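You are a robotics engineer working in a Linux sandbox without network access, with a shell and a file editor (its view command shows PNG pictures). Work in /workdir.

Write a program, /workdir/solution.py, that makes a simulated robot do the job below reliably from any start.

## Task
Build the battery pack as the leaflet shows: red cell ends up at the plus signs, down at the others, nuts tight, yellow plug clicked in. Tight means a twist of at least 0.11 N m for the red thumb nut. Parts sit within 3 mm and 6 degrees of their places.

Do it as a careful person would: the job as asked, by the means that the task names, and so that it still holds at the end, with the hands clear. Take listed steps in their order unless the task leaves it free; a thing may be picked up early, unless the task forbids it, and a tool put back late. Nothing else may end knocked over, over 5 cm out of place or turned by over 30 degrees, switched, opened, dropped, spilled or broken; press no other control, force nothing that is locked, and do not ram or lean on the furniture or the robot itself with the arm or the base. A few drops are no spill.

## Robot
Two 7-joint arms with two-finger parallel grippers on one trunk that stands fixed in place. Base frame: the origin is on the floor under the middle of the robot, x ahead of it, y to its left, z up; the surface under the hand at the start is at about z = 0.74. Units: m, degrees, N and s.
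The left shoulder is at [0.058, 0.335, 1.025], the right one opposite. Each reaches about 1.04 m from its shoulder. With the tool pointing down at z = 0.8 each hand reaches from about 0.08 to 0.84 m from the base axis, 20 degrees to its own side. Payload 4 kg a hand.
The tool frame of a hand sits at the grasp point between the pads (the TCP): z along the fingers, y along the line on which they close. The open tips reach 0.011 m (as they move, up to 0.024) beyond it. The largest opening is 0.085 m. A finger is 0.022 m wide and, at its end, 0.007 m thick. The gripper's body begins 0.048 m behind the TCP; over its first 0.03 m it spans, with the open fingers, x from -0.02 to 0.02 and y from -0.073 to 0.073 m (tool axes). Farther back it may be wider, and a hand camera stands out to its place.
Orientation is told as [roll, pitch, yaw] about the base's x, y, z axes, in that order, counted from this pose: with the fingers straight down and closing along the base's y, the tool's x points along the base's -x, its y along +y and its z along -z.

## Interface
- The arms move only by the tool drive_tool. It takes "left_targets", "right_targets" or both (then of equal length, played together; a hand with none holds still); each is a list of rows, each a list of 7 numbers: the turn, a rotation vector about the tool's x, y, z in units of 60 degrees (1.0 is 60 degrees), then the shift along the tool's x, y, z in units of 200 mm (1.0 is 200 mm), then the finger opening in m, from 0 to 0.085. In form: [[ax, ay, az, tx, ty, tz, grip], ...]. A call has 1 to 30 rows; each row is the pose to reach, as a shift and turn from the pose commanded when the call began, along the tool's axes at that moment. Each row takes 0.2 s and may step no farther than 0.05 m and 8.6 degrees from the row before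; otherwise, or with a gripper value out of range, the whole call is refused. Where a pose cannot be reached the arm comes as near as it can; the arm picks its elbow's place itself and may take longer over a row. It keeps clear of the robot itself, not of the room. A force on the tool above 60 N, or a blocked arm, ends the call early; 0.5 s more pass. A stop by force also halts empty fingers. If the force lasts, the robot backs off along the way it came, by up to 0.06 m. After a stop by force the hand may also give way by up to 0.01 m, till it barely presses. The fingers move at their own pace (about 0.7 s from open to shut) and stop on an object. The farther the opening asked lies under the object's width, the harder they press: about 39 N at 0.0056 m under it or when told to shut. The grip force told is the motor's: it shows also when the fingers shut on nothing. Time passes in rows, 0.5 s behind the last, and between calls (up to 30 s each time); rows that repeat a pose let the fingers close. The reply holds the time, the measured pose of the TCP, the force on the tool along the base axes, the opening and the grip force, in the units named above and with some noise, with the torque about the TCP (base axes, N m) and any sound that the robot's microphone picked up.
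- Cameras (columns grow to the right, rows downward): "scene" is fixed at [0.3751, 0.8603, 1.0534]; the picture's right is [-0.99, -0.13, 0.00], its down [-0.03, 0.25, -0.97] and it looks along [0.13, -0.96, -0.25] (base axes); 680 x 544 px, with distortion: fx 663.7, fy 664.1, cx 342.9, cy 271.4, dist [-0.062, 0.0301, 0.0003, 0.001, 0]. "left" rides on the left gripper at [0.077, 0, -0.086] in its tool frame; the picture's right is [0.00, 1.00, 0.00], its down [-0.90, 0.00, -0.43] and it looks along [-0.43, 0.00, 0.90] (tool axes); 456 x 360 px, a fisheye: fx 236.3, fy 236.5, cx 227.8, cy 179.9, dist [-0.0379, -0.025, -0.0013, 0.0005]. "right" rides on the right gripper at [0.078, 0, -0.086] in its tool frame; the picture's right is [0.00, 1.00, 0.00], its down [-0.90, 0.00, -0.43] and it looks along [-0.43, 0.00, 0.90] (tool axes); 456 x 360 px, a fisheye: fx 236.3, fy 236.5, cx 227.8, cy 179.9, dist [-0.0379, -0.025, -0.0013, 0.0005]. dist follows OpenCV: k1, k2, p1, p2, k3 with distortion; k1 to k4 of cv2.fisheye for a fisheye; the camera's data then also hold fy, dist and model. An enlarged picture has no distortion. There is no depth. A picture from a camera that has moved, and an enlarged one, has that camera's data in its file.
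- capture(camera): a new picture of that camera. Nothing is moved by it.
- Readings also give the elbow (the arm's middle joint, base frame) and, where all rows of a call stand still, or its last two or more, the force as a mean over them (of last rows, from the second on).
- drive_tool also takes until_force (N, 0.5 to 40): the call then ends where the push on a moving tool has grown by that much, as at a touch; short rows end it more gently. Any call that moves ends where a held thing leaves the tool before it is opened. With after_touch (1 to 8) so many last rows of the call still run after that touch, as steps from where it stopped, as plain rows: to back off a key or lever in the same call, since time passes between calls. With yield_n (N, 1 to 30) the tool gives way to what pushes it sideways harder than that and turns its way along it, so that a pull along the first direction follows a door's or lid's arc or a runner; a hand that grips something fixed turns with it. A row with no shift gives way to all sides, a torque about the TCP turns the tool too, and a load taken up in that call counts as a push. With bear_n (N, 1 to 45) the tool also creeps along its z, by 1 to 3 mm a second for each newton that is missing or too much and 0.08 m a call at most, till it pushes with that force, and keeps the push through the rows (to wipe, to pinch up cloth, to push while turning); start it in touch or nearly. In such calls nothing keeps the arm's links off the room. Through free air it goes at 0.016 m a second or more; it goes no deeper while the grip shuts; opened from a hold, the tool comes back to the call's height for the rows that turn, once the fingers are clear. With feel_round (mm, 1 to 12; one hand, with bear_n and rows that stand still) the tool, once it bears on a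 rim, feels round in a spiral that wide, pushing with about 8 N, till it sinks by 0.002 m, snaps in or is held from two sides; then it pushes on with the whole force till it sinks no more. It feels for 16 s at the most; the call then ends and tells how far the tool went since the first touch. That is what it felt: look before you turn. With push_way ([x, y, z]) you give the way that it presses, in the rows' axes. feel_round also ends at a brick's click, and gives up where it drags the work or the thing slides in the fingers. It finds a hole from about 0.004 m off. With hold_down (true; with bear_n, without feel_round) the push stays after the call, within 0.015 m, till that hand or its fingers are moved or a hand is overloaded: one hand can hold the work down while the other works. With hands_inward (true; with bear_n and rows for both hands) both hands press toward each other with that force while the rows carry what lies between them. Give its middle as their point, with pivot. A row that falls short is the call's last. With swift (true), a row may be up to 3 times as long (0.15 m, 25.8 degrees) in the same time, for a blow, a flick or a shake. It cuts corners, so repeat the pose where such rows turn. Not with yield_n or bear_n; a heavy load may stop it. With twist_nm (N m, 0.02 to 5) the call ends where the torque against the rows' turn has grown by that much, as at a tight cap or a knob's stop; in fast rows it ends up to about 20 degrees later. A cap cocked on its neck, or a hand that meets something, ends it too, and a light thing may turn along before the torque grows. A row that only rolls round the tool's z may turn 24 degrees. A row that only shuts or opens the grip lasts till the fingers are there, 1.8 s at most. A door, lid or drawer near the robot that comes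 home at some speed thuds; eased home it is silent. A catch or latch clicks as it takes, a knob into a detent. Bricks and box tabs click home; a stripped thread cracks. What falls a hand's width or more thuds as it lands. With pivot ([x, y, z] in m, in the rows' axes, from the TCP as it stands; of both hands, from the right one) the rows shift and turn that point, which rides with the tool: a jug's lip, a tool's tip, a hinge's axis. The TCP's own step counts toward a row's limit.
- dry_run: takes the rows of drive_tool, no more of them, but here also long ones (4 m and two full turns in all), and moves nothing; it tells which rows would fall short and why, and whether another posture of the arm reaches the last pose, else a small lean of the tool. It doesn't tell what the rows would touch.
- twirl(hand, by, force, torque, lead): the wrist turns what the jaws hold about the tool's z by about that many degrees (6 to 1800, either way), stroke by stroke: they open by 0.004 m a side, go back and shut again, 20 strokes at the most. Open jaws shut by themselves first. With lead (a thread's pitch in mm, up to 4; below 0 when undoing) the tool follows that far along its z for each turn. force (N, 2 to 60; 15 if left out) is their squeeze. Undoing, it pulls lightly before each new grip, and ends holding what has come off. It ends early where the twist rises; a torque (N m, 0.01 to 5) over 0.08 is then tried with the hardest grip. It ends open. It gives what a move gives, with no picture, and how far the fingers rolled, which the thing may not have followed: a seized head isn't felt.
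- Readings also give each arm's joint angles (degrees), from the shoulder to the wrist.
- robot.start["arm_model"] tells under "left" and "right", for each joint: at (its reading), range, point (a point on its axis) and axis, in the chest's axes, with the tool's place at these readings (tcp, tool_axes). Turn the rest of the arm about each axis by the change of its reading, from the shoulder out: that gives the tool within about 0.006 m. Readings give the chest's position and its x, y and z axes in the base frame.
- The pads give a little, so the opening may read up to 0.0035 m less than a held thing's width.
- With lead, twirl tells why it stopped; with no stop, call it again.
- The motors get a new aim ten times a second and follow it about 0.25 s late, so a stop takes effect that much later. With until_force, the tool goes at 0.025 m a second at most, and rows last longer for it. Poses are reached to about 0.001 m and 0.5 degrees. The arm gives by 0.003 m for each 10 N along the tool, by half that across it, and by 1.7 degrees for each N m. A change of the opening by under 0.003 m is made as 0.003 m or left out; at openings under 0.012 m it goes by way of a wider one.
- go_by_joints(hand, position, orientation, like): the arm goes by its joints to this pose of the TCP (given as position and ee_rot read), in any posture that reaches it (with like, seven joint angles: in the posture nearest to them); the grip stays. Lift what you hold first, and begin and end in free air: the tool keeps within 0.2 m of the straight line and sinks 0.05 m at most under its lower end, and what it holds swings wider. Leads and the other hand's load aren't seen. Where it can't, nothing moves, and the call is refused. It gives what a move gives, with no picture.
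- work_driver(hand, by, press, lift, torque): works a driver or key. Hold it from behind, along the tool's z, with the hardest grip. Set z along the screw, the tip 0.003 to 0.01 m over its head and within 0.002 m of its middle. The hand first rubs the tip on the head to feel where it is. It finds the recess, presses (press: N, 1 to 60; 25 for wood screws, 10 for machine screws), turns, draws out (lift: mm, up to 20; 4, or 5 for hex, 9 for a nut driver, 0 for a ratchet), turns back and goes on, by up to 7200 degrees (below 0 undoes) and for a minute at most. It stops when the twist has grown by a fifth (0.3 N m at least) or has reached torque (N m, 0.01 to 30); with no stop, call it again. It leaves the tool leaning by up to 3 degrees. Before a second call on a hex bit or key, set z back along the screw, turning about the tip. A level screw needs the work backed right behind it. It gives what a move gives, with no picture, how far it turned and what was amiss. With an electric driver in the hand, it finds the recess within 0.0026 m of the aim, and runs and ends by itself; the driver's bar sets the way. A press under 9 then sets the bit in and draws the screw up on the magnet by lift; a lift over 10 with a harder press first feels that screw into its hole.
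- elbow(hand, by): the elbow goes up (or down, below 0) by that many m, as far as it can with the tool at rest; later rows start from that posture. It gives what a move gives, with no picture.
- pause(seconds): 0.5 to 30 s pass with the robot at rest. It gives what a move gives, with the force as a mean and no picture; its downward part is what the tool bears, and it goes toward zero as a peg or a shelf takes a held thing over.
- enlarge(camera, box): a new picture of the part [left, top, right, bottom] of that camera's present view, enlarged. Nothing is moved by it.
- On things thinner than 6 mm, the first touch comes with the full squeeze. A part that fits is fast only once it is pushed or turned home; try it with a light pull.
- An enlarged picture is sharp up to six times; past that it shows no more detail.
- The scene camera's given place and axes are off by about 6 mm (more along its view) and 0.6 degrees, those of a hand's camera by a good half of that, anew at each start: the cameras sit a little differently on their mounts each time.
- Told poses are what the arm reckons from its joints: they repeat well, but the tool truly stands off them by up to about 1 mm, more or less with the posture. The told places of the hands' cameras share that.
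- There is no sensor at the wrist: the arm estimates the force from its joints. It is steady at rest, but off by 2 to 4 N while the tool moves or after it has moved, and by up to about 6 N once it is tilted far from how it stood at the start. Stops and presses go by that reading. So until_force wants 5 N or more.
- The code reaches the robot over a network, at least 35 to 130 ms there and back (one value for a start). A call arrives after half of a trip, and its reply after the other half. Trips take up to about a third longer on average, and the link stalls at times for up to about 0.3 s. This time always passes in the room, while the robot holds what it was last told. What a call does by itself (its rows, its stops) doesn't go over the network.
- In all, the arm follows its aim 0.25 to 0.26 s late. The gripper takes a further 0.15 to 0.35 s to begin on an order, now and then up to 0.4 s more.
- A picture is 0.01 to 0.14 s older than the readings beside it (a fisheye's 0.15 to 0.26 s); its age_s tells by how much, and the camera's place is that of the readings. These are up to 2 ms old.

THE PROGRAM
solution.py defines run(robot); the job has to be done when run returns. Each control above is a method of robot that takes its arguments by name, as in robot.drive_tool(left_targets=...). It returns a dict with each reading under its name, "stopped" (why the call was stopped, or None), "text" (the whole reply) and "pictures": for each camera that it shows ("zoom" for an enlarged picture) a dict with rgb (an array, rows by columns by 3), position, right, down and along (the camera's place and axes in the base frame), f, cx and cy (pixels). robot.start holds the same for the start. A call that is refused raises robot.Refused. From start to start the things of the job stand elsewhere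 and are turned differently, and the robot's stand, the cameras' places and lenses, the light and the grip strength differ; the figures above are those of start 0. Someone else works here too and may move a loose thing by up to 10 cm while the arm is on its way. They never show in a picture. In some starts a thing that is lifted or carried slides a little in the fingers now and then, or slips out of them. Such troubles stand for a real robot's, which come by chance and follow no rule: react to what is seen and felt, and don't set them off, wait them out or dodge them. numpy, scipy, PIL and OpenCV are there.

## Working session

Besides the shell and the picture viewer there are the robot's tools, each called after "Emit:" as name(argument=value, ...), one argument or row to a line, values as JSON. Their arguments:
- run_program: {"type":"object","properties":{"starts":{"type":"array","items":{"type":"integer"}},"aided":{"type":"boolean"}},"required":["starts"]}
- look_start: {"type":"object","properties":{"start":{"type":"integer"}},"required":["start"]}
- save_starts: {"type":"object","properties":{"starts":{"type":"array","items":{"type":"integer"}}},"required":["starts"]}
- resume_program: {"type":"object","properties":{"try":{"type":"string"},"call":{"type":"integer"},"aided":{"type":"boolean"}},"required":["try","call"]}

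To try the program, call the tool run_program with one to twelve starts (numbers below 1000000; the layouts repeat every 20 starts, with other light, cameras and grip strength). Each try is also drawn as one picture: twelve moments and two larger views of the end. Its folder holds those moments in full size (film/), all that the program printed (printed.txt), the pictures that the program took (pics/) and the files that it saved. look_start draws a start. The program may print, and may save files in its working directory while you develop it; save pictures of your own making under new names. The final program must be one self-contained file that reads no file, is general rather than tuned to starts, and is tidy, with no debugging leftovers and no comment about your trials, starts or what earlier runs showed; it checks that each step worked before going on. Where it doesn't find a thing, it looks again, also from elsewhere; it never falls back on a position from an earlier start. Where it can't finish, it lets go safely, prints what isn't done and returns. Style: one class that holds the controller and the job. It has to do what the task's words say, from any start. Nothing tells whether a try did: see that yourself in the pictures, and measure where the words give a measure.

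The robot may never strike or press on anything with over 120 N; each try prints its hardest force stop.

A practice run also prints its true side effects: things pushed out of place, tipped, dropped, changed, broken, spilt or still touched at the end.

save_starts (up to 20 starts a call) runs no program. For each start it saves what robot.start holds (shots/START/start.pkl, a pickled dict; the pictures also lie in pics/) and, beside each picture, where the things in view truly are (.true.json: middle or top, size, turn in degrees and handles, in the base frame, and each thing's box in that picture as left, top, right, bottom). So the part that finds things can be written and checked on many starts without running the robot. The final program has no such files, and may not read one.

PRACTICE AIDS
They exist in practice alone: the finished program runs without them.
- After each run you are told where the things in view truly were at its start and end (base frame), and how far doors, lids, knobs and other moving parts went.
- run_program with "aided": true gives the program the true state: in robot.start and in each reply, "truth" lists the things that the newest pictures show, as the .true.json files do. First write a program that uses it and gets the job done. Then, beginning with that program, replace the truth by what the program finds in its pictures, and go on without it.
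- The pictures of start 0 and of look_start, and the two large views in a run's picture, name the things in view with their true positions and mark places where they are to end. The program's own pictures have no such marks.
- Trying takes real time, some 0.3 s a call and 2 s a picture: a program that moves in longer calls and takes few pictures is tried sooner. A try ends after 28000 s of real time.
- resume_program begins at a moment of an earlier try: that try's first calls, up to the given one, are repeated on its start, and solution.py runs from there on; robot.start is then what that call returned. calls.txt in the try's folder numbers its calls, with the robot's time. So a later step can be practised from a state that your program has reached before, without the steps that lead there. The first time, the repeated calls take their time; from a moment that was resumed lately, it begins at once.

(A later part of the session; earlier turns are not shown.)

```bash
cd /workdir && cat dev/p1_geo.py
```

```text
"""Builds the six-cell battery pack that the leaflet shows.

Both hand cameras are calibrated on the holder's contacts. Parts are found by colour in a plan
view of the bench, measured by fitting their outlines to enlarged pictures, and measured again in
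the hand just before they are set. Cells and plug lie flat: the left hand picks them up and passes
them to the right hand, which takes them by the end that is to be on top.

Poses are 4 x 4 matrices in metres. Shapes are given in millimetres. A part's x runs along it, its
y is the way it is gripped and its z points up while it lies on the bench. The holder's x runs
towards the socket and its y towards the leaflet, with the origin on the bench under the middle of
the row of pockets.
"""
from contextlib import suppress
from functools import lru_cache, partial
from itertools import chain, product
from operator import itemgetter
from types import SimpleNamespace

import cv2
import numpy as np
from scipy.optimize import least_squares, minimize
from scipy.spatial.transform import Rotation

MM = 0.001
X, Y, Z = np.eye(3)


def turn(degrees):
    return Rotation.from_rotvec(np.array(degrees, float), degrees=True).as_matrix()


def rotation_of(axes):
    return Rotation.from_matrix(axes).as_rotvec(degrees=True)


def pose(position=(0, 0, 0), axes=None):
    result = np.eye(4)
    result[:3, 3] = position
    if axes is not None:
        result[:3, :3] = axes
    return result


def placed(x=0, y=0, z=0, yaw=0):
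    return pose(MM * np.array([x, y, z]), turn(yaw * Z))


def raised(frame, millimetres):
    return placed(z=millimetres) @ frame


def inverse(frame):
    return pose(-frame[:3, :3].T @ frame[:3, 3], frame[:3, :3].T)


def apply(frame, points):
    return np.asarray(points, float) @ frame[:3, :3].T + frame[:3, 3]


def heading(frame):
    return np.degrees(np.arctan2(frame[1, 0], frame[0, 0]))


def gap(first, second):
    """Distance in millimetres and angle in degrees between two poses."""
    change = inverse(first) @ second
    return np.linalg.norm(change[:3, 3]) / MM, np.linalg.norm(rotation_of(change[:3, :3]))


def between(first, second, share):
    change = inverse(first) @ second
    return first @ pose(share * change[:3, 3], turn(share * rotation_of(change[:3, :3])))


def ring(x, z, radius, count=72):
    angle = np.linspace(0, 2 * np.pi, count, endpoint=False)
    return MM * np.c_[x + radius * np.cos(angle), radius * np.sin(angle), np.full(count, z)]


def hoops(*sections):
    """Circles round the x axis, each given as (x, radius)."""
    return np.vstack([ring(0, x, radius)[:, ::-1] for x, radius in sections])


def slab(start, end, half_width, heights, corner):
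    """Rectangles with rounded corners, one at each height."""
    centres = product((start + corner, end - corner), (corner - half_width, half_width - corner), heights)
    return np.vstack([ring(x, z, corner, 24) + y * MM * Y for x, y, z in centres])


def rounded(points, radius):
    """Small balls round the points."""
    directions = np.array([way for way in product((-2, -1, 0, 1, 2), repeat=3) if 2 in np.abs(way)])
    return (points[:, None] + radius * MM * directions / np.linalg.norm(directions, axis=1)[:, None]).reshape(-1, 3)


def block(xs, ys, zs, spacing=1000):
    """A grid of points that fills a box."""
    ticks = [np.linspace(a, b, 1 + int(np.ceil(abs(b - a) / spacing))) for a, b in (xs, ys, zs)]
    return MM * np.array(list(product(*ticks)))


# The robot.
SIDES = {"left": 1, "right": -1}
OTHER = {"left": "right", "right": "left"}
DOWN = np.diag([-1.0, 1.0, -1.0])
SHOULDER = np.array([0.058, 0.335, 1.025])
UPPER_ARM, FOREARM, WRIST = 0.421, 0.314, 0.309
EASY_REACH, FULL_REACH, LEAST_REACH = 0.705, 0.73, 0.27
WIDEST, PLAY = 85, 10
PARKING, PARKED_TWIST, PARKED_JOINTS = np.array([0.38, 0.43, 1.0]), 120, [-35, 12, -25, 108, 5, 66, 68]
# Millimetres by which the arm gives for each newton that it pushes down.
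GIVE = 0.5
FINGER_ROW, IMAGE_RADIUS = 222, 212

# The holder and the leaflet.
BENCH_HEIGHT = 0.74
POCKETS = 26 * (np.arange(6) - 2.5)
CONTACT_HEIGHT, CONTACT_RADIUS, RIM_HEIGHT = 10, 5.1, 22
STUDS, STUD_TOP, THREAD_PITCH = (-92, 92), 82.5, 0.8
FRAME_SEAT, LINK_SEAT, COVER_SEAT, THREAD_START, NUT_SEAT = 44, 53, 58, 76.8, 72
SOCKET, SOCKET_TOP = 116, 22
# Parts are carried along a lane in front of the holder, at the lowest of these levels that is free.
LANE, LEVELS = -80, (38, 65, 95, 128)
LOOSE_THINGS = block((-360, 360), (-160, -30), (28, 28), 10)
HOLDER_SCORE = 1.0
HOLDER_POINTS = np.vstack([block((-146, 162), (-38, 38), (6, 6), 5), block((-104, 128), (-21, 21), (12, 12), 5),
                           block((-80, 123), (-16, 16), (RIM_HEIGHT, RIM_HEIGHT), 5)]
                          + [block((x - 2.5, x + 2.5), (-2.5, 2.5), (20, STUD_TOP), 6) for x in STUDS])
# The leaflet's usual distance from the holder, the middles of its drawings, and the space to keep out of.
LEAFLET_DISTANCE = 135
LEAFLET_DRAWINGS = np.array([(-104, 31, 61), (95, 22, 44)])
LEAFLET_POINTS = np.vstack([block((-222, 222), (-12, -12), (0, 275), 12)]
                           + [block((x, x), (0, 240), (0, 275), 14) for x in (-222, 222)])
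LEAFLET_POINTS[:, 1] += 0.505 * LEAFLET_POINTS[:, 2]
WALL_POINTS = block((-640, 640), (310, 310), (0, 500), 20)
# A part that leans less than this many degrees counts as the right way up.
SLIGHT_TILT = 22
TIGHTENING_TORQUE = 0.18
# One number for each attempt at a part: how far to one side the cameras look for it from.
VARIATIONS = (0, 1, -1, 2, -2, 0.5, -0.5, 1.5, -1.5, 0)
# The places round a seat's middle at which a part is tried.
DIPS = [0.35 * np.sqrt(number) * np.array([np.cos(2.4 * number), np.sin(2.4 * number)]) for number in range(12)]

# Hue and its tolerance in degrees, and the least saturation.
HUES = {"red": (2, 11, 0.18), "orange": (20, 7, 0.18), "copper": (24, 14, 0.18), "wood": (31, 5, 0.18),
        "yellow": (43, 7, 0.18), "green": (125, 45, 0.15), "blue": (222, 30, 0.18)}
BENCH_BRIGHTNESS = 110
# The shares of an outline that make a fit fair, good and beyond doubt.
FAIR_FIT, GOOD_FIT, SURE_FIT = 0.5, 0.68, 0.8
QUALITY = itemgetter(1)
# The slack of a fit that keeps a part's height and lean.
LEVEL_SLACK = (6, 6, 0.001, 0.001, 0.001, 6)
# How far a camera stands to one side of its aim, for each unit of its height.
STEEP, ASLANT, BROADSIDE = 0.15, 0.48, 0.62
# Shifts and turns from a guess at which a fit is begun.
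NUDGES = ((0, 0, 0), (0, 0, 4), (0, 0, -4), (0, 4, 0), (0, -4, 0), (5, 0, 0), (-5, 0, 0))

# A shape is a list of convex pieces: (points, what its edge looks like, the way it faces if it is flat).
STUD_SHAPE = [(np.vstack([ring(x, 70.5, 2.5), ring(x, 81, 2.5), ring(x, STUD_TOP, 1.4)]), "bright", None)
              for x in STUDS]
SOCKET_SHAPE = [(slab(SOCKET - 6.85, SOCKET + 6.85, 10.85, (10, SOCKET_TOP), 0.1), "yellow", None)]


def part_kind(**facts):
    """What is known of a kind of part.

    side is the hand that looks for it first. colour, area (square mm), seen_at (height) and middle
    (along x) tell how it shows in a plan view, and doubts which turns that leaves open. repeats are
    the shifts along x after which most of its outline still fits. lies_at is the height of its origin,
    give or take rise. It counts as seen where the share least_fit of its outline fits; telling it from
    other things takes proof more. lane is where it is carried.

    stroke is how far it is lowered after it comes level with the pack, dip what is left of that when
    it is past the rim of its seat, and lag how far friction may hold it back there. pushes are the
    forces tried where it sticks, and thread is how far it is then screwed down. shows is what can
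    still be seen of its shape once it is in its seat.

    rolls are the turns about x that leave it the same, and stances the other ways in which it can
    come to rest. face is a patch that looks plain only while it is the right way up. pinches give
    the middle, closing line and width of the places by which it can be taken however it lies.
    """
    usual = {"middle": 0, "doubts": (0,), "repeats": (), "lies_at": 0, "rise": 1, "least_fit": FAIR_FIT, "proof": 0,
             "long": False, "lane": LANE, "lag": 1.4, "pushes": (15, 22), "thread": 0, "shows": facts["shape"],
             "rolls": (0,), "face": None}
    return SimpleNamespace(**{**usual, **facts}, centre=MM * np.mean(facts["extent"], axis=1))


CELL_ENDS = [(hoops((21.7, 4.95)), "bare", X), (hoops((-21.1, 9.45)), "bare", -X)]
LINK_TOP = [(slab(-23.55, 23.55, 10.55, (6, 7), 10.5), "copper", None),
            (slab(-14, 14, 5.7, (7, 14.9), 0.8), "copper", None)]
PLUG_TOP = [(rounded(block((1.6, 18.4), (-8.4, 8.4), (-4.4, 4.4)), 1.6), "yellow", None),
            (rounded(ring(20.65, 0, 4.85, 24), 1.55), "red", None)]
NUT_HOLE = (ring(0, 13, 2.7), "dark", Z)
STUD_HOLES = [(ring(x, 14, 2.9), "any", Z) for x in STUDS]
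FRAME_TOP = STUD_HOLES + [(ring(x, 14, 12), "any", Z) for x in POCKETS] + [(slab(-101, 101, 18, [14], 4), "any", Z)]
BAR = {"side": "right", "seen_at": 12, "lane": -105, "long": True, "extent": ((-101, 101), (-18, 18), (0, 14)),
       "pinches": [((x, 0, 7), way, width) for x in (0, -30, 30, -60, 60) for way, width in ((Y, 36), (Z, 14))]}
PARTS = {
    "cell": part_kind(
        side="left", colour="green", area=(330, 1400), seen_at=19, middle=-5, doubts=(0, 180), lies_at=17, rise=4,
        least_fit=0.4, stroke=12, dip=8, extent=((-22, 22), (-11.5, 11.5), (-11.5, 11.5)), shows=CELL_ENDS,
        shape=[(hoops((-21, 10.55), (-20.35, 11.2), (11, 11.2)), "green", None),
               (hoops((11, 11.2), (20.35, 11.2), (21, 10.55)), "red", None)] + CELL_ENDS,
        rolls=range(0, 360, 15), stances=(90 * Y, -90 * Y, 40 * Y, -40 * Y),
        pinches=[((0, 0, 0), turn(roll * X) @ Y, 22.8) for roll in range(0, 180, 30)] + [((0, 0, 0), X, 43)]),
    "frame": part_kind(
        **BAR, repeats=(26, 52, -26, -52), least_fit=0.64, proof=0.13, stroke=STUD_TOP - FRAME_SEAT, dip=22.4,
        shape=FRAME_TOP + [(points - 14 * MM * Z, look, -Z) for points, look, _ in FRAME_TOP]
        + [(block((-100, 100), (18 * side, 18 * side), (0, 14)), "any", side * Y) for side in (-1, 1)],
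        shows=FRAME_TOP, rolls=(0, 180), stances=(30 * X, 60 * X)),
    "link": part_kind(
        side="right", colour="orange", area=(400, 1600), seen_at=8, stroke=6, dip=1.2,
        extent=((-23.5, 23.5), (-10.5, 10.5), (0, 15)), shows=LINK_TOP,
        shape=LINK_TOP + [(np.vstack([ring(x, 0, 8.5), ring(x, 1.7, 10.5), ring(x, 7, 10.5)]), "copper", None)
                          for x in (-13, 13)],
        stances=(118 * X, 90 * X), face=block((-12, 12), (-3.5, 3.5), (15, 15), 0.7),
        pinches=[((0, 0, 5), X, 47), ((0, 0, 5), Y, 21)]),
    "cover": part_kind(
        **BAR, colour="blue", area=(3500, 13000), stroke=STUD_TOP - COVER_SEAT, dip=8.4,
        shape=[(np.vstack([slab(-101, 101, 18, (11, 14), 4), block((-82, 82), (-18, 18), (2, 2))]), "blue", None),
               (slab(-55, 55, 10, [14], 0.1), "bare", Z)] + STUD_HOLES + [(ring(x, 0, 8), "any", -Z) for x in STUDS],
        stances=(30 * X, 60 * X, 120 * X, 150 * X, 180 * X)),
    "nut": part_kind(
        side="left", colour="red", area=(100, 520), seen_at=8, stroke=STUD_TOP - THREAD_START, dip=1, pushes=(10, 12),
        thread=THREAD_START - NUT_SEAT, extent=((-8, 8), (-8, 8), (0, 13)),
        shows=[NUT_HOLE, (ring(0, 13, 8.06), "any", Z)],
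        shape=[(np.vstack([ring(0, 3, 8), ring(0, 13, 8)]), "red", None), NUT_HOLE,
               (np.vstack([ring(0, 0, 5.2), ring(0, 3, 5.2)]), "red", None)],
        stances=(90 * X,), face=np.vstack([ring(0, 13, radius) for radius in (3.8, 4.4, 5, 5.6, 6.2)]),
        pinches=[((0, 0, 8), turn(yaw * Z) @ Y, 16) for yaw in range(0, 180, 30)] + [((0, 0, 6.5), Z, 13)]),
    "plug": part_kind(
        side="left", colour="yellow", area=(280, 1200), seen_at=6, middle=5, doubts=range(0, 360, 45), lies_at=6,
        rise=2, stroke=12, dip=6.8, lag=2.5, pushes=(25, 35, 45, 45), extent=((-12, 27), (-10, 10), (-6, 6)),
        shape=PLUG_TOP + [(np.vstack([block((-11.2, 0), (-8, 8), (-4, 4)),
                                      block((-12, -12), (-7.2, 7.2), (-3.2, 3.2))]), "yellow", None)],
        shows=PLUG_TOP, rolls=(0, 180), stances=(90 * X, -90 * Y),
        pinches=[((10, 0, 0), Y, 20), ((10, 0, 0), Z, 12), ((6.5, 0, 0), X, 36)]),
}
CLUTTER_HEIGHTS = {"green": 24, "red": 13, "orange": 14, "blue": 14, "yellow": 12, "wood": 10}


def grip_from_above(width, height, floor, slides=(0,), yaws=(0, 180), leans=(0, 8, 16, 24, 32)):
    """The part's width, the heights of the pads' middle and of the lowest fingertip, and the choice
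    of places along the part, of turns about the upright and of leans about the closing line."""
    return SimpleNamespace(width=width, height=height, floor=floor, slides=slides, yaws=yaws,
                           leans=sorted({side * lean for lean in leans for side in (-1, 1)}))


# The first grip of each part serves for assembly, the others only for moving it to a better spot.
BAR_GRIPS = [grip_from_above(36, 9, 4, (0, -25, 25)), grip_from_above(36, 11, 7, (0, -25, 25, -50, 50, -75, 75))]
GRIPS = {
    "cell": [grip_from_above(22.8, 0, -5.5, (-14.5,), (0,), (0, 8, 16))],
    "frame": BAR_GRIPS,
    "link": [grip_from_above(11.5, 11, 7.5, (0, -5, 5)), grip_from_above(28, 11, 7.5, yaws=(90, 270))],
    "cover": BAR_GRIPS,
    "nut": [grip_from_above(16, 8, 3.5, yaws=range(0, 360, 30), leans=(0,)),
            grip_from_above(16, 8, 2, yaws=range(0, 360, 30), leans=(8, 16, 24)),
            grip_from_above(16, 10, 7, yaws=range(0, 360, 30), leans=(0,))],
    "plug": [grip_from_above(16, 0, -4, (-14.5,), (0,), (0, 8, 16)), grip_from_above(20, 0, -4, (10,)),
             grip_from_above(20, 3, 0.5, (10, 16, 22), leans=(0,)), grip_from_above(20, 3, 0, (10,), leans=(8, 16))],
}
# How the right hand takes the parts that the left hand passes to it, as if they stood upright.
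UPRIGHT = pose(axes=turn(-90 * Y))
TAKING_GRIPS = {"cell": grip_from_above(22.8, 12, 3.5, yaws=(0,), leans=(0, 5, 10, 15, 20, 25)),
                "plug": grip_from_above(20, 13, 5, (0, -2), (0,), (0, 5, 10, 15))}
REVERSED = placed(yaw=180)
# How a hand takes over a long part that the other has picked up on edge or upside down.
TURNING_GRIP = grip_from_above(36, 9, 4, (0, -25, 25, -50, 50), leans=(0, 20, 40))
# The leans at which a fallen part is taken, and whether by the very ends of the pads.
PINCH_LEANS = ((0, False), (25, False), (-25, False), (40, False), (40, True), (55, False), (55, True))

# Where each hand looks for loose parts, in the holder's frame.
SURVEY_SPOTS = {"left": ((-290, -30), (-60, -10), (-450, 40)), "right": ((270, 20), (40, -10), (430, 60))}
# Where a part may be put down: in front of the holder and beside it.
FREE_SPOTS = [(x, y) for x, y in product(range(-330, 331, 30), range(25, -136, -20)) if y < -60 or abs(x) > 200]
# Twist, place along and across the holder, camera height and lean of the views that calibrate a camera.
< truncated lines 278-394 >
...epth / (sin + cos)
            from_side = min((depth - from_end * cos) / sin, 11) if lean else 11
            pad = MM * np.array([np.sign(lean) * (from_side - 11), 0, fingertip(width) - from_end])
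            cost = 0.4 * abs(lean) + 2 * abs(roll) + 4 * (10 - depth) + 2 * by_ends + 0.05 * abs(middle[0])
            yield inverse(part) @ pose(centre - axes @ pad, axes), width, cost


def righted(kind, grasp, width):
    """The cost and the pose over the bench of a part that is put down as upright as a grasp allows.

    The closing line runs along y. A part that can't come upright yet is laid on its side, and a long
    one is never stood on its end.
    """
    options = []
    for lean in range(-32, 57, 1 if PARTS[kind].long else 4):
        part = pose(axes=tool_axes(0, lean) @ grasp[:3, :3].T)
        part = raised(part, -lowest(kind, part) / MM)
        fall = max(-apply(part @ grasp, hand_corners(width))[:, 2].min() / MM, 0)
        angle = tilt(kind, part)
        rests_at = 90 * round(angle / 90)
        cost = rests_at + 2 * abs(angle - rests_at) + 3 * fall + 500 * PARTS[kind].long * abs(part[2, 0])
        options.append((cost, raised(part, fall)))
    return min(options, key=lambda option: option[0])


def needs_both_hands(kind, grasp):
    """Whether a long part can't be put down upright with a grasp, but the other hand can take it by its top."""
    return PARTS[kind].long and -0.4 < grasp[2, 2] < 0.79


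def twist_and_swing(tool, near):
    """A tool's turn about the upright, wound to within half a turn of near, and its level turn after that."""
    across = np.cross(-Z, tool[:3, 2])
    size = np.linalg.norm(across) + 1e-12
    swing = across / size * np.degrees(np.arctan2(size, -tool[2, 2]))
    twist = heading(turn(-swing) @ tool[:3, :3] @ DOWN)
    return near + (twist - near + 180) % 360 - 180, swing


def line(start, end, step, winding=0, turn_step=8):
    """Tool poses from start to end, a row apart. The twist changes by as near to winding as it can."""
    twist, swing = twist_and_swing(start, 0)
    end_twist, end_swing = twist_and_swing(end, twist + winding)
    angle = abs(end_twist - twist) + np.linalg.norm(end_swing - swing)
    shares = np.linspace(0, 1, 1 + int(np.ceil(max(gap(start, end)[0] / step, angle / turn_step, 0.1))))[1:]
    return [pose(start[:3, 3] + share * (end - start)[:3, 3],
                 turn(swing + share * (end_swing - swing)) @ tool_axes(twist + share * (end_twist - twist)))
            for share in shares]


def turned_about(frame, point, degrees):
    axes = turn(degrees)
    return pose(point - axes @ point, axes) @ frame


def arm_vector(hand, tool):
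    """From the shoulder to the wrist."""
    return tool[:3, 3] - WRIST * tool[:3, 2] - SHOULDER * [1, SIDES[hand], 1]


def stretch(hand, tool):
    return np.linalg.norm(arm_vector(hand, tool))


def wrist_bend(hand, tool):
    """The least angle between forearm and tool that any place of the elbow allows."""
    arm, reach = arm_vector(hand, tool), stretch(hand, tool)
    elbow = np.clip((FOREARM ** 2 + reach ** 2 - UPPER_ARM ** 2) / (2 * FOREARM * reach), -1, 1)
    return np.degrees(np.arccos(arm @ tool[:3, 2] / reach) - np.arccos(elbow))


def middle_twist(hand, tool):
    """The twist at which the last joint is in the middle of its range."""
    arm = arm_vector(hand, tool)
    return np.degrees(np.arctan2(arm[1], arm[0])) + 165 * SIDES[hand]


def within_reach(hand, tool, reach=EASY_REACH, about=None):
    """The tool pose, leaned outwards about a point as far as the arm needs to reach it."""
    about = tool[:3, 3] if about is None else about
    axis = np.cross(arm_vector(hand, tool), Z)
    for lean in np.arange(0, 50, 0.5):
        leaned = turned_about(tool, about, lean * axis / np.linalg.norm(axis))
        if stretch(hand, leaned) <= reach:
            break
    return leaned


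def told_pose(picture):
    return pose(picture["position"], np.array([picture[axis] for axis in ("right", "down", "along")]).T)


def project(view, points):
    local = apply(inverse(view["pose"]), points)
    radius = np.hypot(local[..., 0], local[..., 1]) + 1e-12
    if view.get("model") == "fisheye":
        angle = np.minimum(np.arctan2(radius, local[..., 2]), 1.4)
        scale = angle * np.polyval([*view["dist"][::-1], 1], angle ** 2) / radius
    else:
        scale = 1 / np.maximum(local[..., 2], 1e-3)
    return local[..., :2] * scale[..., None] * [view["f"], view.get("fy", view["f"])] + [view["cx"], view["cy"]]


def sample(image, pixels):
    pixels = pixels.astype(np.float32)
    return cv2.remap(image, pixels[..., 0], pixels[..., 1], cv2.INTER_LINEAR, borderMode=cv2.BORDER_REPLICATE)


def likeness(rgb, colour):
    """How much each pixel has the colour, from 0 to 1."""
    hsv = cv2.cvtColor(rgb.astype(np.float32), cv2.COLOR_RGB2HSV)
    hue, tolerance, least = HUES[colour]
    off = np.abs((hsv[..., 0] - hue + 180) % 360 - 180)
    saturation = hsv[..., 1] * hsv[..., 2] / (hsv[..., 2] + 10)
    return np.clip(2.5 - 2 * off / tolerance, 0, 1) * np.clip((saturation - least) / 0.17, 0, 1)


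def finger_mask(view, hands):
    """Where a picture shows fingers or the shade right beside them. hands lists tool poses and openings."""
    mask = np.zeros(view["rgb"].shape[:2], np.uint8)
    for tool, opening in hands:
        for box in hand_boxes(opening - 1)[:4]:
            corners = apply(tool, block(*box))
            if apply(inverse(view["pose"]), corners)[:, 2].min() > 30 * MM:
                cv2.fillConvexPoly(mask, cv2.convexHull(np.round(project(view, corners)).astype(np.int32)), 255)
    return mask


def outline(view, shape, frame):
    """Points on the visible edges of a shape, with their outward directions in the picture, piece by piece."""
    eye = apply(inverse(frame), view["pose"][:3, 3])
    pieces = []
    for cloud, look, facing in shape:
        sight = eye - cloud.mean(0)
        if facing is None or facing @ sight > 0.4 * np.linalg.norm(sight):
            pixels = project(view, apply(frame, cloud)).astype(np.float32)
            order = cv2.convexHull(pixels, returnPoints=False)[:, 0]
            pieces.append(SimpleNamespace(corners=cloud[order], hull=pixels[order], look=look,
                                          solid=facing is None, distance=np.linalg.norm(sight),
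                                          extent=np.c_[cloud.min(0), cloud.max(0)] / MM))
    for piece in pieces:
        steps = np.roll(piece.hull, -1, 0) - piece.hull
        lengths = np.linalg.norm(steps, axis=1) + 1e-9
        ends = np.cumsum(lengths)
        along = np.linspace(0, ends[-1], int(np.clip(ends[-1] / 4, 24, 300)), endpoint=False)
        side = np.searchsorted(ends, along, side="right")
        share = (1 - (ends[side] - along) / lengths[side])[:, None]
        points = piece.corners[side] + share * (np.roll(piece.corners, -1, 0) - piece.corners)[side]
        spots = project(view, apply(frame, points))
        keep = np.all((spots > 4) & (spots < np.array(view["rgb"].shape[1::-1]) - 5), axis=1)
        keep &= sample(view["fingers"], spots[None])[0] == 0
        for other in pieces:
            if other is not piece and piece.solid and other.solid:
                keep &= distances(points, np.eye(4), other.extent) > -0.3
                if other.look == piece.look or other.distance < piece.distance:
                    keep &= [cv2.pointPolygonTest(other.hull, tuple(spot), True) < 1 for spot in spots.tolist()]
        if keep.any():
            yield points[keep], (steps[side, ::-1] * [1, -1] / lengths[side, None])[keep], piece.look


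def find_edges(view, pixels, normals, look, reach):
    """The edge of the given look within reach of each pixel along its normal, and whether there is one."""
    offsets = np.arange(-reach - 4, reach + 5)
    lines = pixels[:, None] + offsets[None, :, None] * normals[:, None]
    sideways = normals[:, None, ::-1] * [1, -1]
    profile = np.mean([sample(view["smooth"], lines + k * sideways) for k in (-1.5, 0, 1.5)], axis=0)
    if look == "bright":
        profile = np.minimum(profile, BENCH_BRIGHTNESS)
    slope = np.linalg.norm(np.gradient(profile, axis=1), axis=2)
    score = slope[:, 4:-4]
    score = np.sqrt(score) * (score >= slope[:, 3:-5]) * (score >= slope[:, 5:-3]) * (score > 1.2)
    if look in ("dark", "bright"):
        light = profile.sum(2)
        score *= (light[:, 2:-6] > light[:, 6:-2]) == (look == "bright")
    elif look != "any":
        if look == "bare":
            inside = 1 - sum(likeness(profile, colour) for colour in ("red", "green", "blue"))
        else:
            inside = likeness(profile, look)
        score *= np.clip(inside[:, 1:-7] - inside[:, 7:-1] - 0.3, 0, None)
    score *= np.exp(-0.5 * (offsets[4:-4] / reach) ** 2)
    rows, best = np.arange(len(pixels)), score.argmax(1) + 4
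    before, peak, after = slope[rows, best - 1], slope[rows, best], slope[rows, best + 1]
    fraction = np.clip(0.5 * (before - after) / np.minimum(before - 2 * peak + after, -1e-6), -0.5, 0.5)
    return pixels + (offsets[best] + fraction)[:, None] * normals, score.max(1) > 0


def fit(views, shape, start, slack, axes=np.eye(3), reaches=(24, 16, 8, 4, 3)):
    """The pose near start at which a shape fits the pictures, and the share of its outline that fits.

    slack gives the likely shifts (mm) and turns (degrees) from start, along and about the axes.
    """
    def moved(change):
        return pose(start[:3, 3] + axes @ change[:3] * MM, turn(axes @ change[3:]) @ start[:3, :3])

    def errors(change):
        frame = moved(change)
        return np.concatenate([np.zeros(0)] + [((project(view, apply(frame, points)) - edges) * normals).sum(1)
                                               for view, points, normals, edges in matches])

    change, stiffness = np.zeros(6), 1 / np.array(slack, float) ** 2
    for reach in reaches:
        matches, total, frame = [], 0, moved(change)
        for view in views:
            for points, normals, look in outline(view, shape, frame):
                edges, found = find_edges(view, project(view, apply(frame, points)), normals, look, reach)
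                matches.append((view, points[found], normals[found], edges[found]))
                total += len(points)
        error = errors(change)
        if len(error) < 10:
            return start, 0.0
        slopes = np.array([errors(change + 0.01 * unit) - error for unit in np.eye(6)]).T / 0.01
        for _ in range(4):
            weights = 300 / max(len(error), 40) / (1 + (error / max(0.7, reach / 4)) ** 2)
            change = change - np.linalg.solve(slopes.T * weights @ slopes + np.diag(stiffness),
                                              slopes.T * weights @ error + stiffness * change)
            error = errors(change)
    return moved(change), np.sum(np.abs(error) < 1.3) / total


def best_fit(views, shape, starts, slack, axes=np.eye(3), reaches=(24, 16, 8, 4, 3)):
    """The best of the fits from several starts. The search ends at one that leaves no doubt."""
    best = None, -1
    for start in starts:
        best = max(best, fit(views, shape, start, slack, axes, reaches), key=QUALITY)
        if best[1] > SURE_FIT:
            break
    return best


def shows_face(views, kind, part):
    """Whether a part that seems upright by its outline has the plain top that it should have."""
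    face = PARTS[kind].face
    if face is None:
        return True
    reds = [sample(view["smooth"], project(view, apply(part, face))[None])[0, :, 0] for view in views]
    return np.mean([np.percentile(red, 4) / np.median(red) for red in reds]) > 0.84


def blobs(mask):
    """The patches of a plan-view mask, each as its points in millimetres and its own mask."""
    count, labels, stats, _ = cv2.connectedComponentsWithStats(mask.astype(np.uint8))
    for label in range(1, count):
        if stats[label, cv2.CC_STAT_AREA] * PLAN_STEP ** 2 > 60:
            own = labels == label
            yield PLAN[own][:, :2] / MM, own


def grown(mask, millimetres):
    size = 2 * round(millimetres / PLAN_STEP) + 1
    return cv2.dilate(mask.astype(np.uint8), cv2.getStructuringElement(cv2.MORPH_ELLIPSE, (size, size))) > 0


def long_way(points):
    """The direction in degrees in which points spread most."""
    direction = np.linalg.eigh(np.cov(points.T))[1][:, 1]
    return np.degrees(np.arctan2(direction[1], direction[0]))


def best_match(layers, yaws, score):
    """Slides and turns a pattern over plan-view layers; gives its best place in the plan and its score.

    score(mean) rates the pattern, where mean(layer, points) is a layer's mean at the pattern's points.
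    """
    def mean(name, points):
        kernel = np.zeros((101, 101), np.float32)
        cells = np.round(apply(placed(yaw=yaw), points)[:, :2] / (2 * PLAN_STEP * MM)).astype(int) + 50
        np.add.at(kernel, (cells[:, 1], cells[:, 0]), 1 / len(cells))
        return cv2.filter2D(small[name], -1, kernel)

    small = {name: cv2.GaussianBlur(layer.astype(np.float32), (0, 0), 0.8)[::2, ::2] for name, layer in layers.items()}
    best = (None, -np.inf)
    for yaw in yaws:
        scores = score(mean)
        row, column = np.unravel_index(scores.argmax(), scores.shape)
        if scores[row, column] > best[1]:
            best = pose(PLAN[2 * row, 2 * column], turn(yaw * Z)), scores[row, column]
    return best


def match_holder(rgb, seen):
    """The holder in a plan view: a dark bar on a bright plate, with the yellow socket at its end."""
    def score(mean):
        contrast = mean("light", plate) - mean("light", bar)
        return (contrast + 2 * mean("yellow", socket) - 4 * mean("blue", bar)) * (mean("seen", bar) > 0.95)

    bar, socket = block((-100, 100), (-12, 12), (0, 0), 3), block((110, 126), (-10, 10), (0, 0), 3)
    plate = np.vstack([block((-135, 135), (25 * side, 31 * side), (0, 0), 3) for side in (-1, 1)]
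                      + [block((-135, -113), (-22, 22), (0, 0), 3)])
    layers = {"light": np.log(rgb.mean(2) + 8), "seen": seen, "yellow": likeness(rgb, "yellow"),
              "blue": likeness(rgb, "blue")}
    return best_match(layers, range(-20, 21, 2), score)


def match_frame(rgb, seen):
    """The frame in a plan view: a colourless bar that is darker than the bench on all four sides."""
    def score(mean):
        sides = [mean("light", block((-95, 95), (y, 1.2 * y), (0, 0), 3)) for y in (-27, 27)]
        ends = [mean("light", block((x, 1.06 * x), (-15, 15), (0, 0), 3)) for x in (-109, 109)]
        around = (np.minimum(*sides) + np.minimum(*ends)) / 2
        return np.minimum(around, np.minimum(*sides)) - mean("light", bar) - mean("coloured", bar)

    bar = block((-99, 99), (-16, 16), (0, 0), 3)
    coloured = np.max([likeness(rgb, colour) for colour in HUES], axis=0)
    light = np.log(np.clip(np.where(seen & (coloured < 0.5), rgb.mean(2), BENCH_BRIGHTNESS), 45, BENCH_BRIGHTNESS))
    return best_match({"light": light, "coloured": coloured}, range(0, 180, 4), score)
```

```bash
cd /workdir && sed -n 276,396p dev/p1_geo.py
```

```text
FREE_SPOTS = [(x, y) for x, y in product(range(-330, 331, 30), range(25, -136, -20)) if y < -60 or abs(x) > 200]
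# Twist, place along and across the holder, camera height and lean of the views that calibrate a camera.
CALIBRATION_VIEWS = ((90, 0, 0, 300, 0), (90, -45, 0, 195, 0), (90, 45, 0, 195, 0), (90, 0, 0, 205, 20),
                     (180, 40, 0, 205, 0), (180, -40, 0, 205, 0), (180, 0, 0, 205, 20),
                     (270, 0, -35, 205, 0), (270, 0, 35, 205, 0))

# The plan view of the bench: its millimetres per pixel and its points in the holder's frame.
PLAN_STEP = 1.5
PLAN = MM * np.stack(np.meshgrid(np.arange(-620, 620, PLAN_STEP), np.arange(-300, 360, PLAN_STEP), 0), -1)[:, :, 0]
# Parts are looked for between the neighbouring benches and short of the wall.
WORK_AREA = (np.abs(PLAN[..., 0]) < 497 * MM) & (PLAN[..., 1] < 285 * MM)


def fingertip(opening):
    """How many millimetres the fingertips reach beyond the TCP."""
    return 24 - 13 * (max(opening - 15, 0) / 70) ** 2.1


def hand_boxes(opening):
    """Boxes in the tool's frame that hold the fingers from tip to knuckle, the gripper, the wrist and the camera."""
    half, tip = opening / 2, fingertip(opening)
    sided = [(11, half, half + 8, tip - 13, tip), (12, half, half + 16, tip - 40, tip - 13),
             (20, 5, half + 33, -78, tip - 40), (12, 40, 63 + half / 4, -78, -45)]
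    boxes = [((-x, x), span, (top, bottom)) for x, a, b, top, bottom in sided for span in ((-b, -a), (a, b))]
    return boxes + [((-20, 20), (-45, 45), (-78, -48)), ((-44, 44), (-44, 44), (-310, -78)),
                    ((55, 100), (-20, 20), (-110, -66))]


@lru_cache
def hand_corners(opening):
    return np.vstack([block(*box) for box in hand_boxes(opening)])


def distances(points, frame, extent):
    """Distances in millimetres from points to a box; negative inside it."""
    low, high = np.array(extent).T
    local = apply(inverse(frame), points) / MM
    beyond = np.maximum(low - local, local - high)
    return np.linalg.norm(np.maximum(beyond, 0), axis=1) + np.minimum(beyond.max(1), 0)


def clearance(points, tool, opening):
    """Millimetres between the hand and the nearest of the points, as far as they are close."""
    near = points[distances(points, tool, ((-44, 100), (-90, 90), (-310, 24))) < 10]
    return min(distances(near, tool, box).min(initial=10) for box in hand_boxes(opening))


def beside(points, kind, part):
    """Level distances in millimetres from points to the ground that a part covers."""
    level = pose(part[:3, 3], turn(heading(part) * Z))
    corners = apply(inverse(level) @ part, block(*PARTS[kind].extent)) / MM
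    return distances(points, level, np.c_[corners.min(0) - 999 * Z, corners.max(0) + 999 * Z])


def lowest(kind, part):
    spec = PARTS[kind]
    solid = block(*spec.extent) if spec.long else np.vstack([piece[0] for piece in spec.shape])
    return apply(part, solid)[:, 2].min()


def tilt(kind, part):
    """By how many degrees a part is off the right way up."""
    rolls = np.radians(PARTS[kind].rolls)
    return np.degrees(np.arccos(np.clip(np.max(part[2, 2] * np.cos(rolls) - part[2, 1] * np.sin(rolls)), -1, 1)))


def levelled(kind, part):
    """A part's pose with its best side up, and without the slight tilts that fingers straighten out."""
    part = max((part @ turned_about(np.eye(4), PARTS[kind].centre, roll * X) for roll in PARTS[kind].rolls),
               key=lambda part: part[2, 2])
    if tilt(kind, part) > SLIGHT_TILT:
        return part
    pitch = np.degrees(np.arcsin(-part[2, 0]))
    return pose(part[:3, 3], turn(heading(part) * Z) @ turn(pitch * (abs(pitch) > 7) * Y))


def at_rest(kind, part, floor):
    """The pose into which a part would settle from a pose, on a level floor at a height."""
    def leaned(lean):
        return turned_about(part, apply(part, PARTS[kind].centre), np.r_[lean, 0])

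    lean = minimize(lambda lean: -lowest(kind, leaned(lean)) / MM, (0, 0), method="Nelder-Mead",
                    options={"initial_simplex": [(0, 0), (3, 0), (0, 3)], "xatol": 0.1, "fatol": 0.01}).x
    return raised(leaned(lean), (floor - lowest(kind, leaned(lean))) / MM)


def tool_axes(twist, lean=0):
    """Tool axes from a lean about the closing line, which lifts the camera, and then a turn about the upright."""
    return turn(twist * Z) @ turn(lean * Y) @ DOWN


def grasps(grips, stance=np.eye(4)):
    """Tool poses in a part's frame, with widths and costs, for grips that are meant for it in a stance."""
    for grip in grips:
        for slide, yaw, lean in product(grip.slides, grip.yaws, grip.leans):
            axes, cos, sin = tool_axes(yaw, lean), np.cos(np.radians(lean)), abs(np.sin(np.radians(lean)))
            back = fingertip(grip.width) + (grip.floor - grip.height + 11 * sin) / cos
            grasp = pose(MM * (slide * X + grip.height * Z - back * axes[:, 2]), axes)
            yield stance @ grasp, grip.width, 0.6 * abs(lean) + 0.1 * abs(slide)


def pinches(kind, part):
    """Like grasps, for a part however it lies.

    A leaning hand takes it with the corners of the pads, or with their very ends, which leaves more
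    room under the fingers once they lean the other way. The closing line stays level unless the part
    slopes by more than the fingers straighten out.
    """
    floor = lowest(kind, part)
    for (middle, way, width), side in product(PARTS[kind].pinches, (1, -1)):
        centre, across = apply(part, MM * np.array(middle)), side * part[:3, :3] @ way
        twist, slope = np.degrees([np.arctan2(-across[0], across[1]), np.arctan2(across[2], np.hypot(*across[:2]))])
        roll = slope - np.clip(slope, -20, 20)
        room = (centre[2] - floor) / MM - 1.5 - (width / 2 + 13) * abs(np.sin(np.radians(roll)))
        depths = {min(room, depth) for depth in (9, 6, 3.5)} if abs(slope) < 47 and room > 2 else ()
        for depth, (lean, by_ends) in product(depths, PINCH_LEANS):
            axes = turn(twist * Z) @ turn(roll * X) @ tool_axes(0, lean)
            cos, sin = np.cos(np.radians(lean)), abs(np.sin(np.radians(lean)))
            from_end = 1.5 if by_ends else depth / (sin + cos)
            from_side = min((depth - from_end * cos) / sin, 11) if lean else 11
            pad = MM * np.array([np.sign(lean) * (from_side - 11), 0, fingertip(width) - from_end])
```

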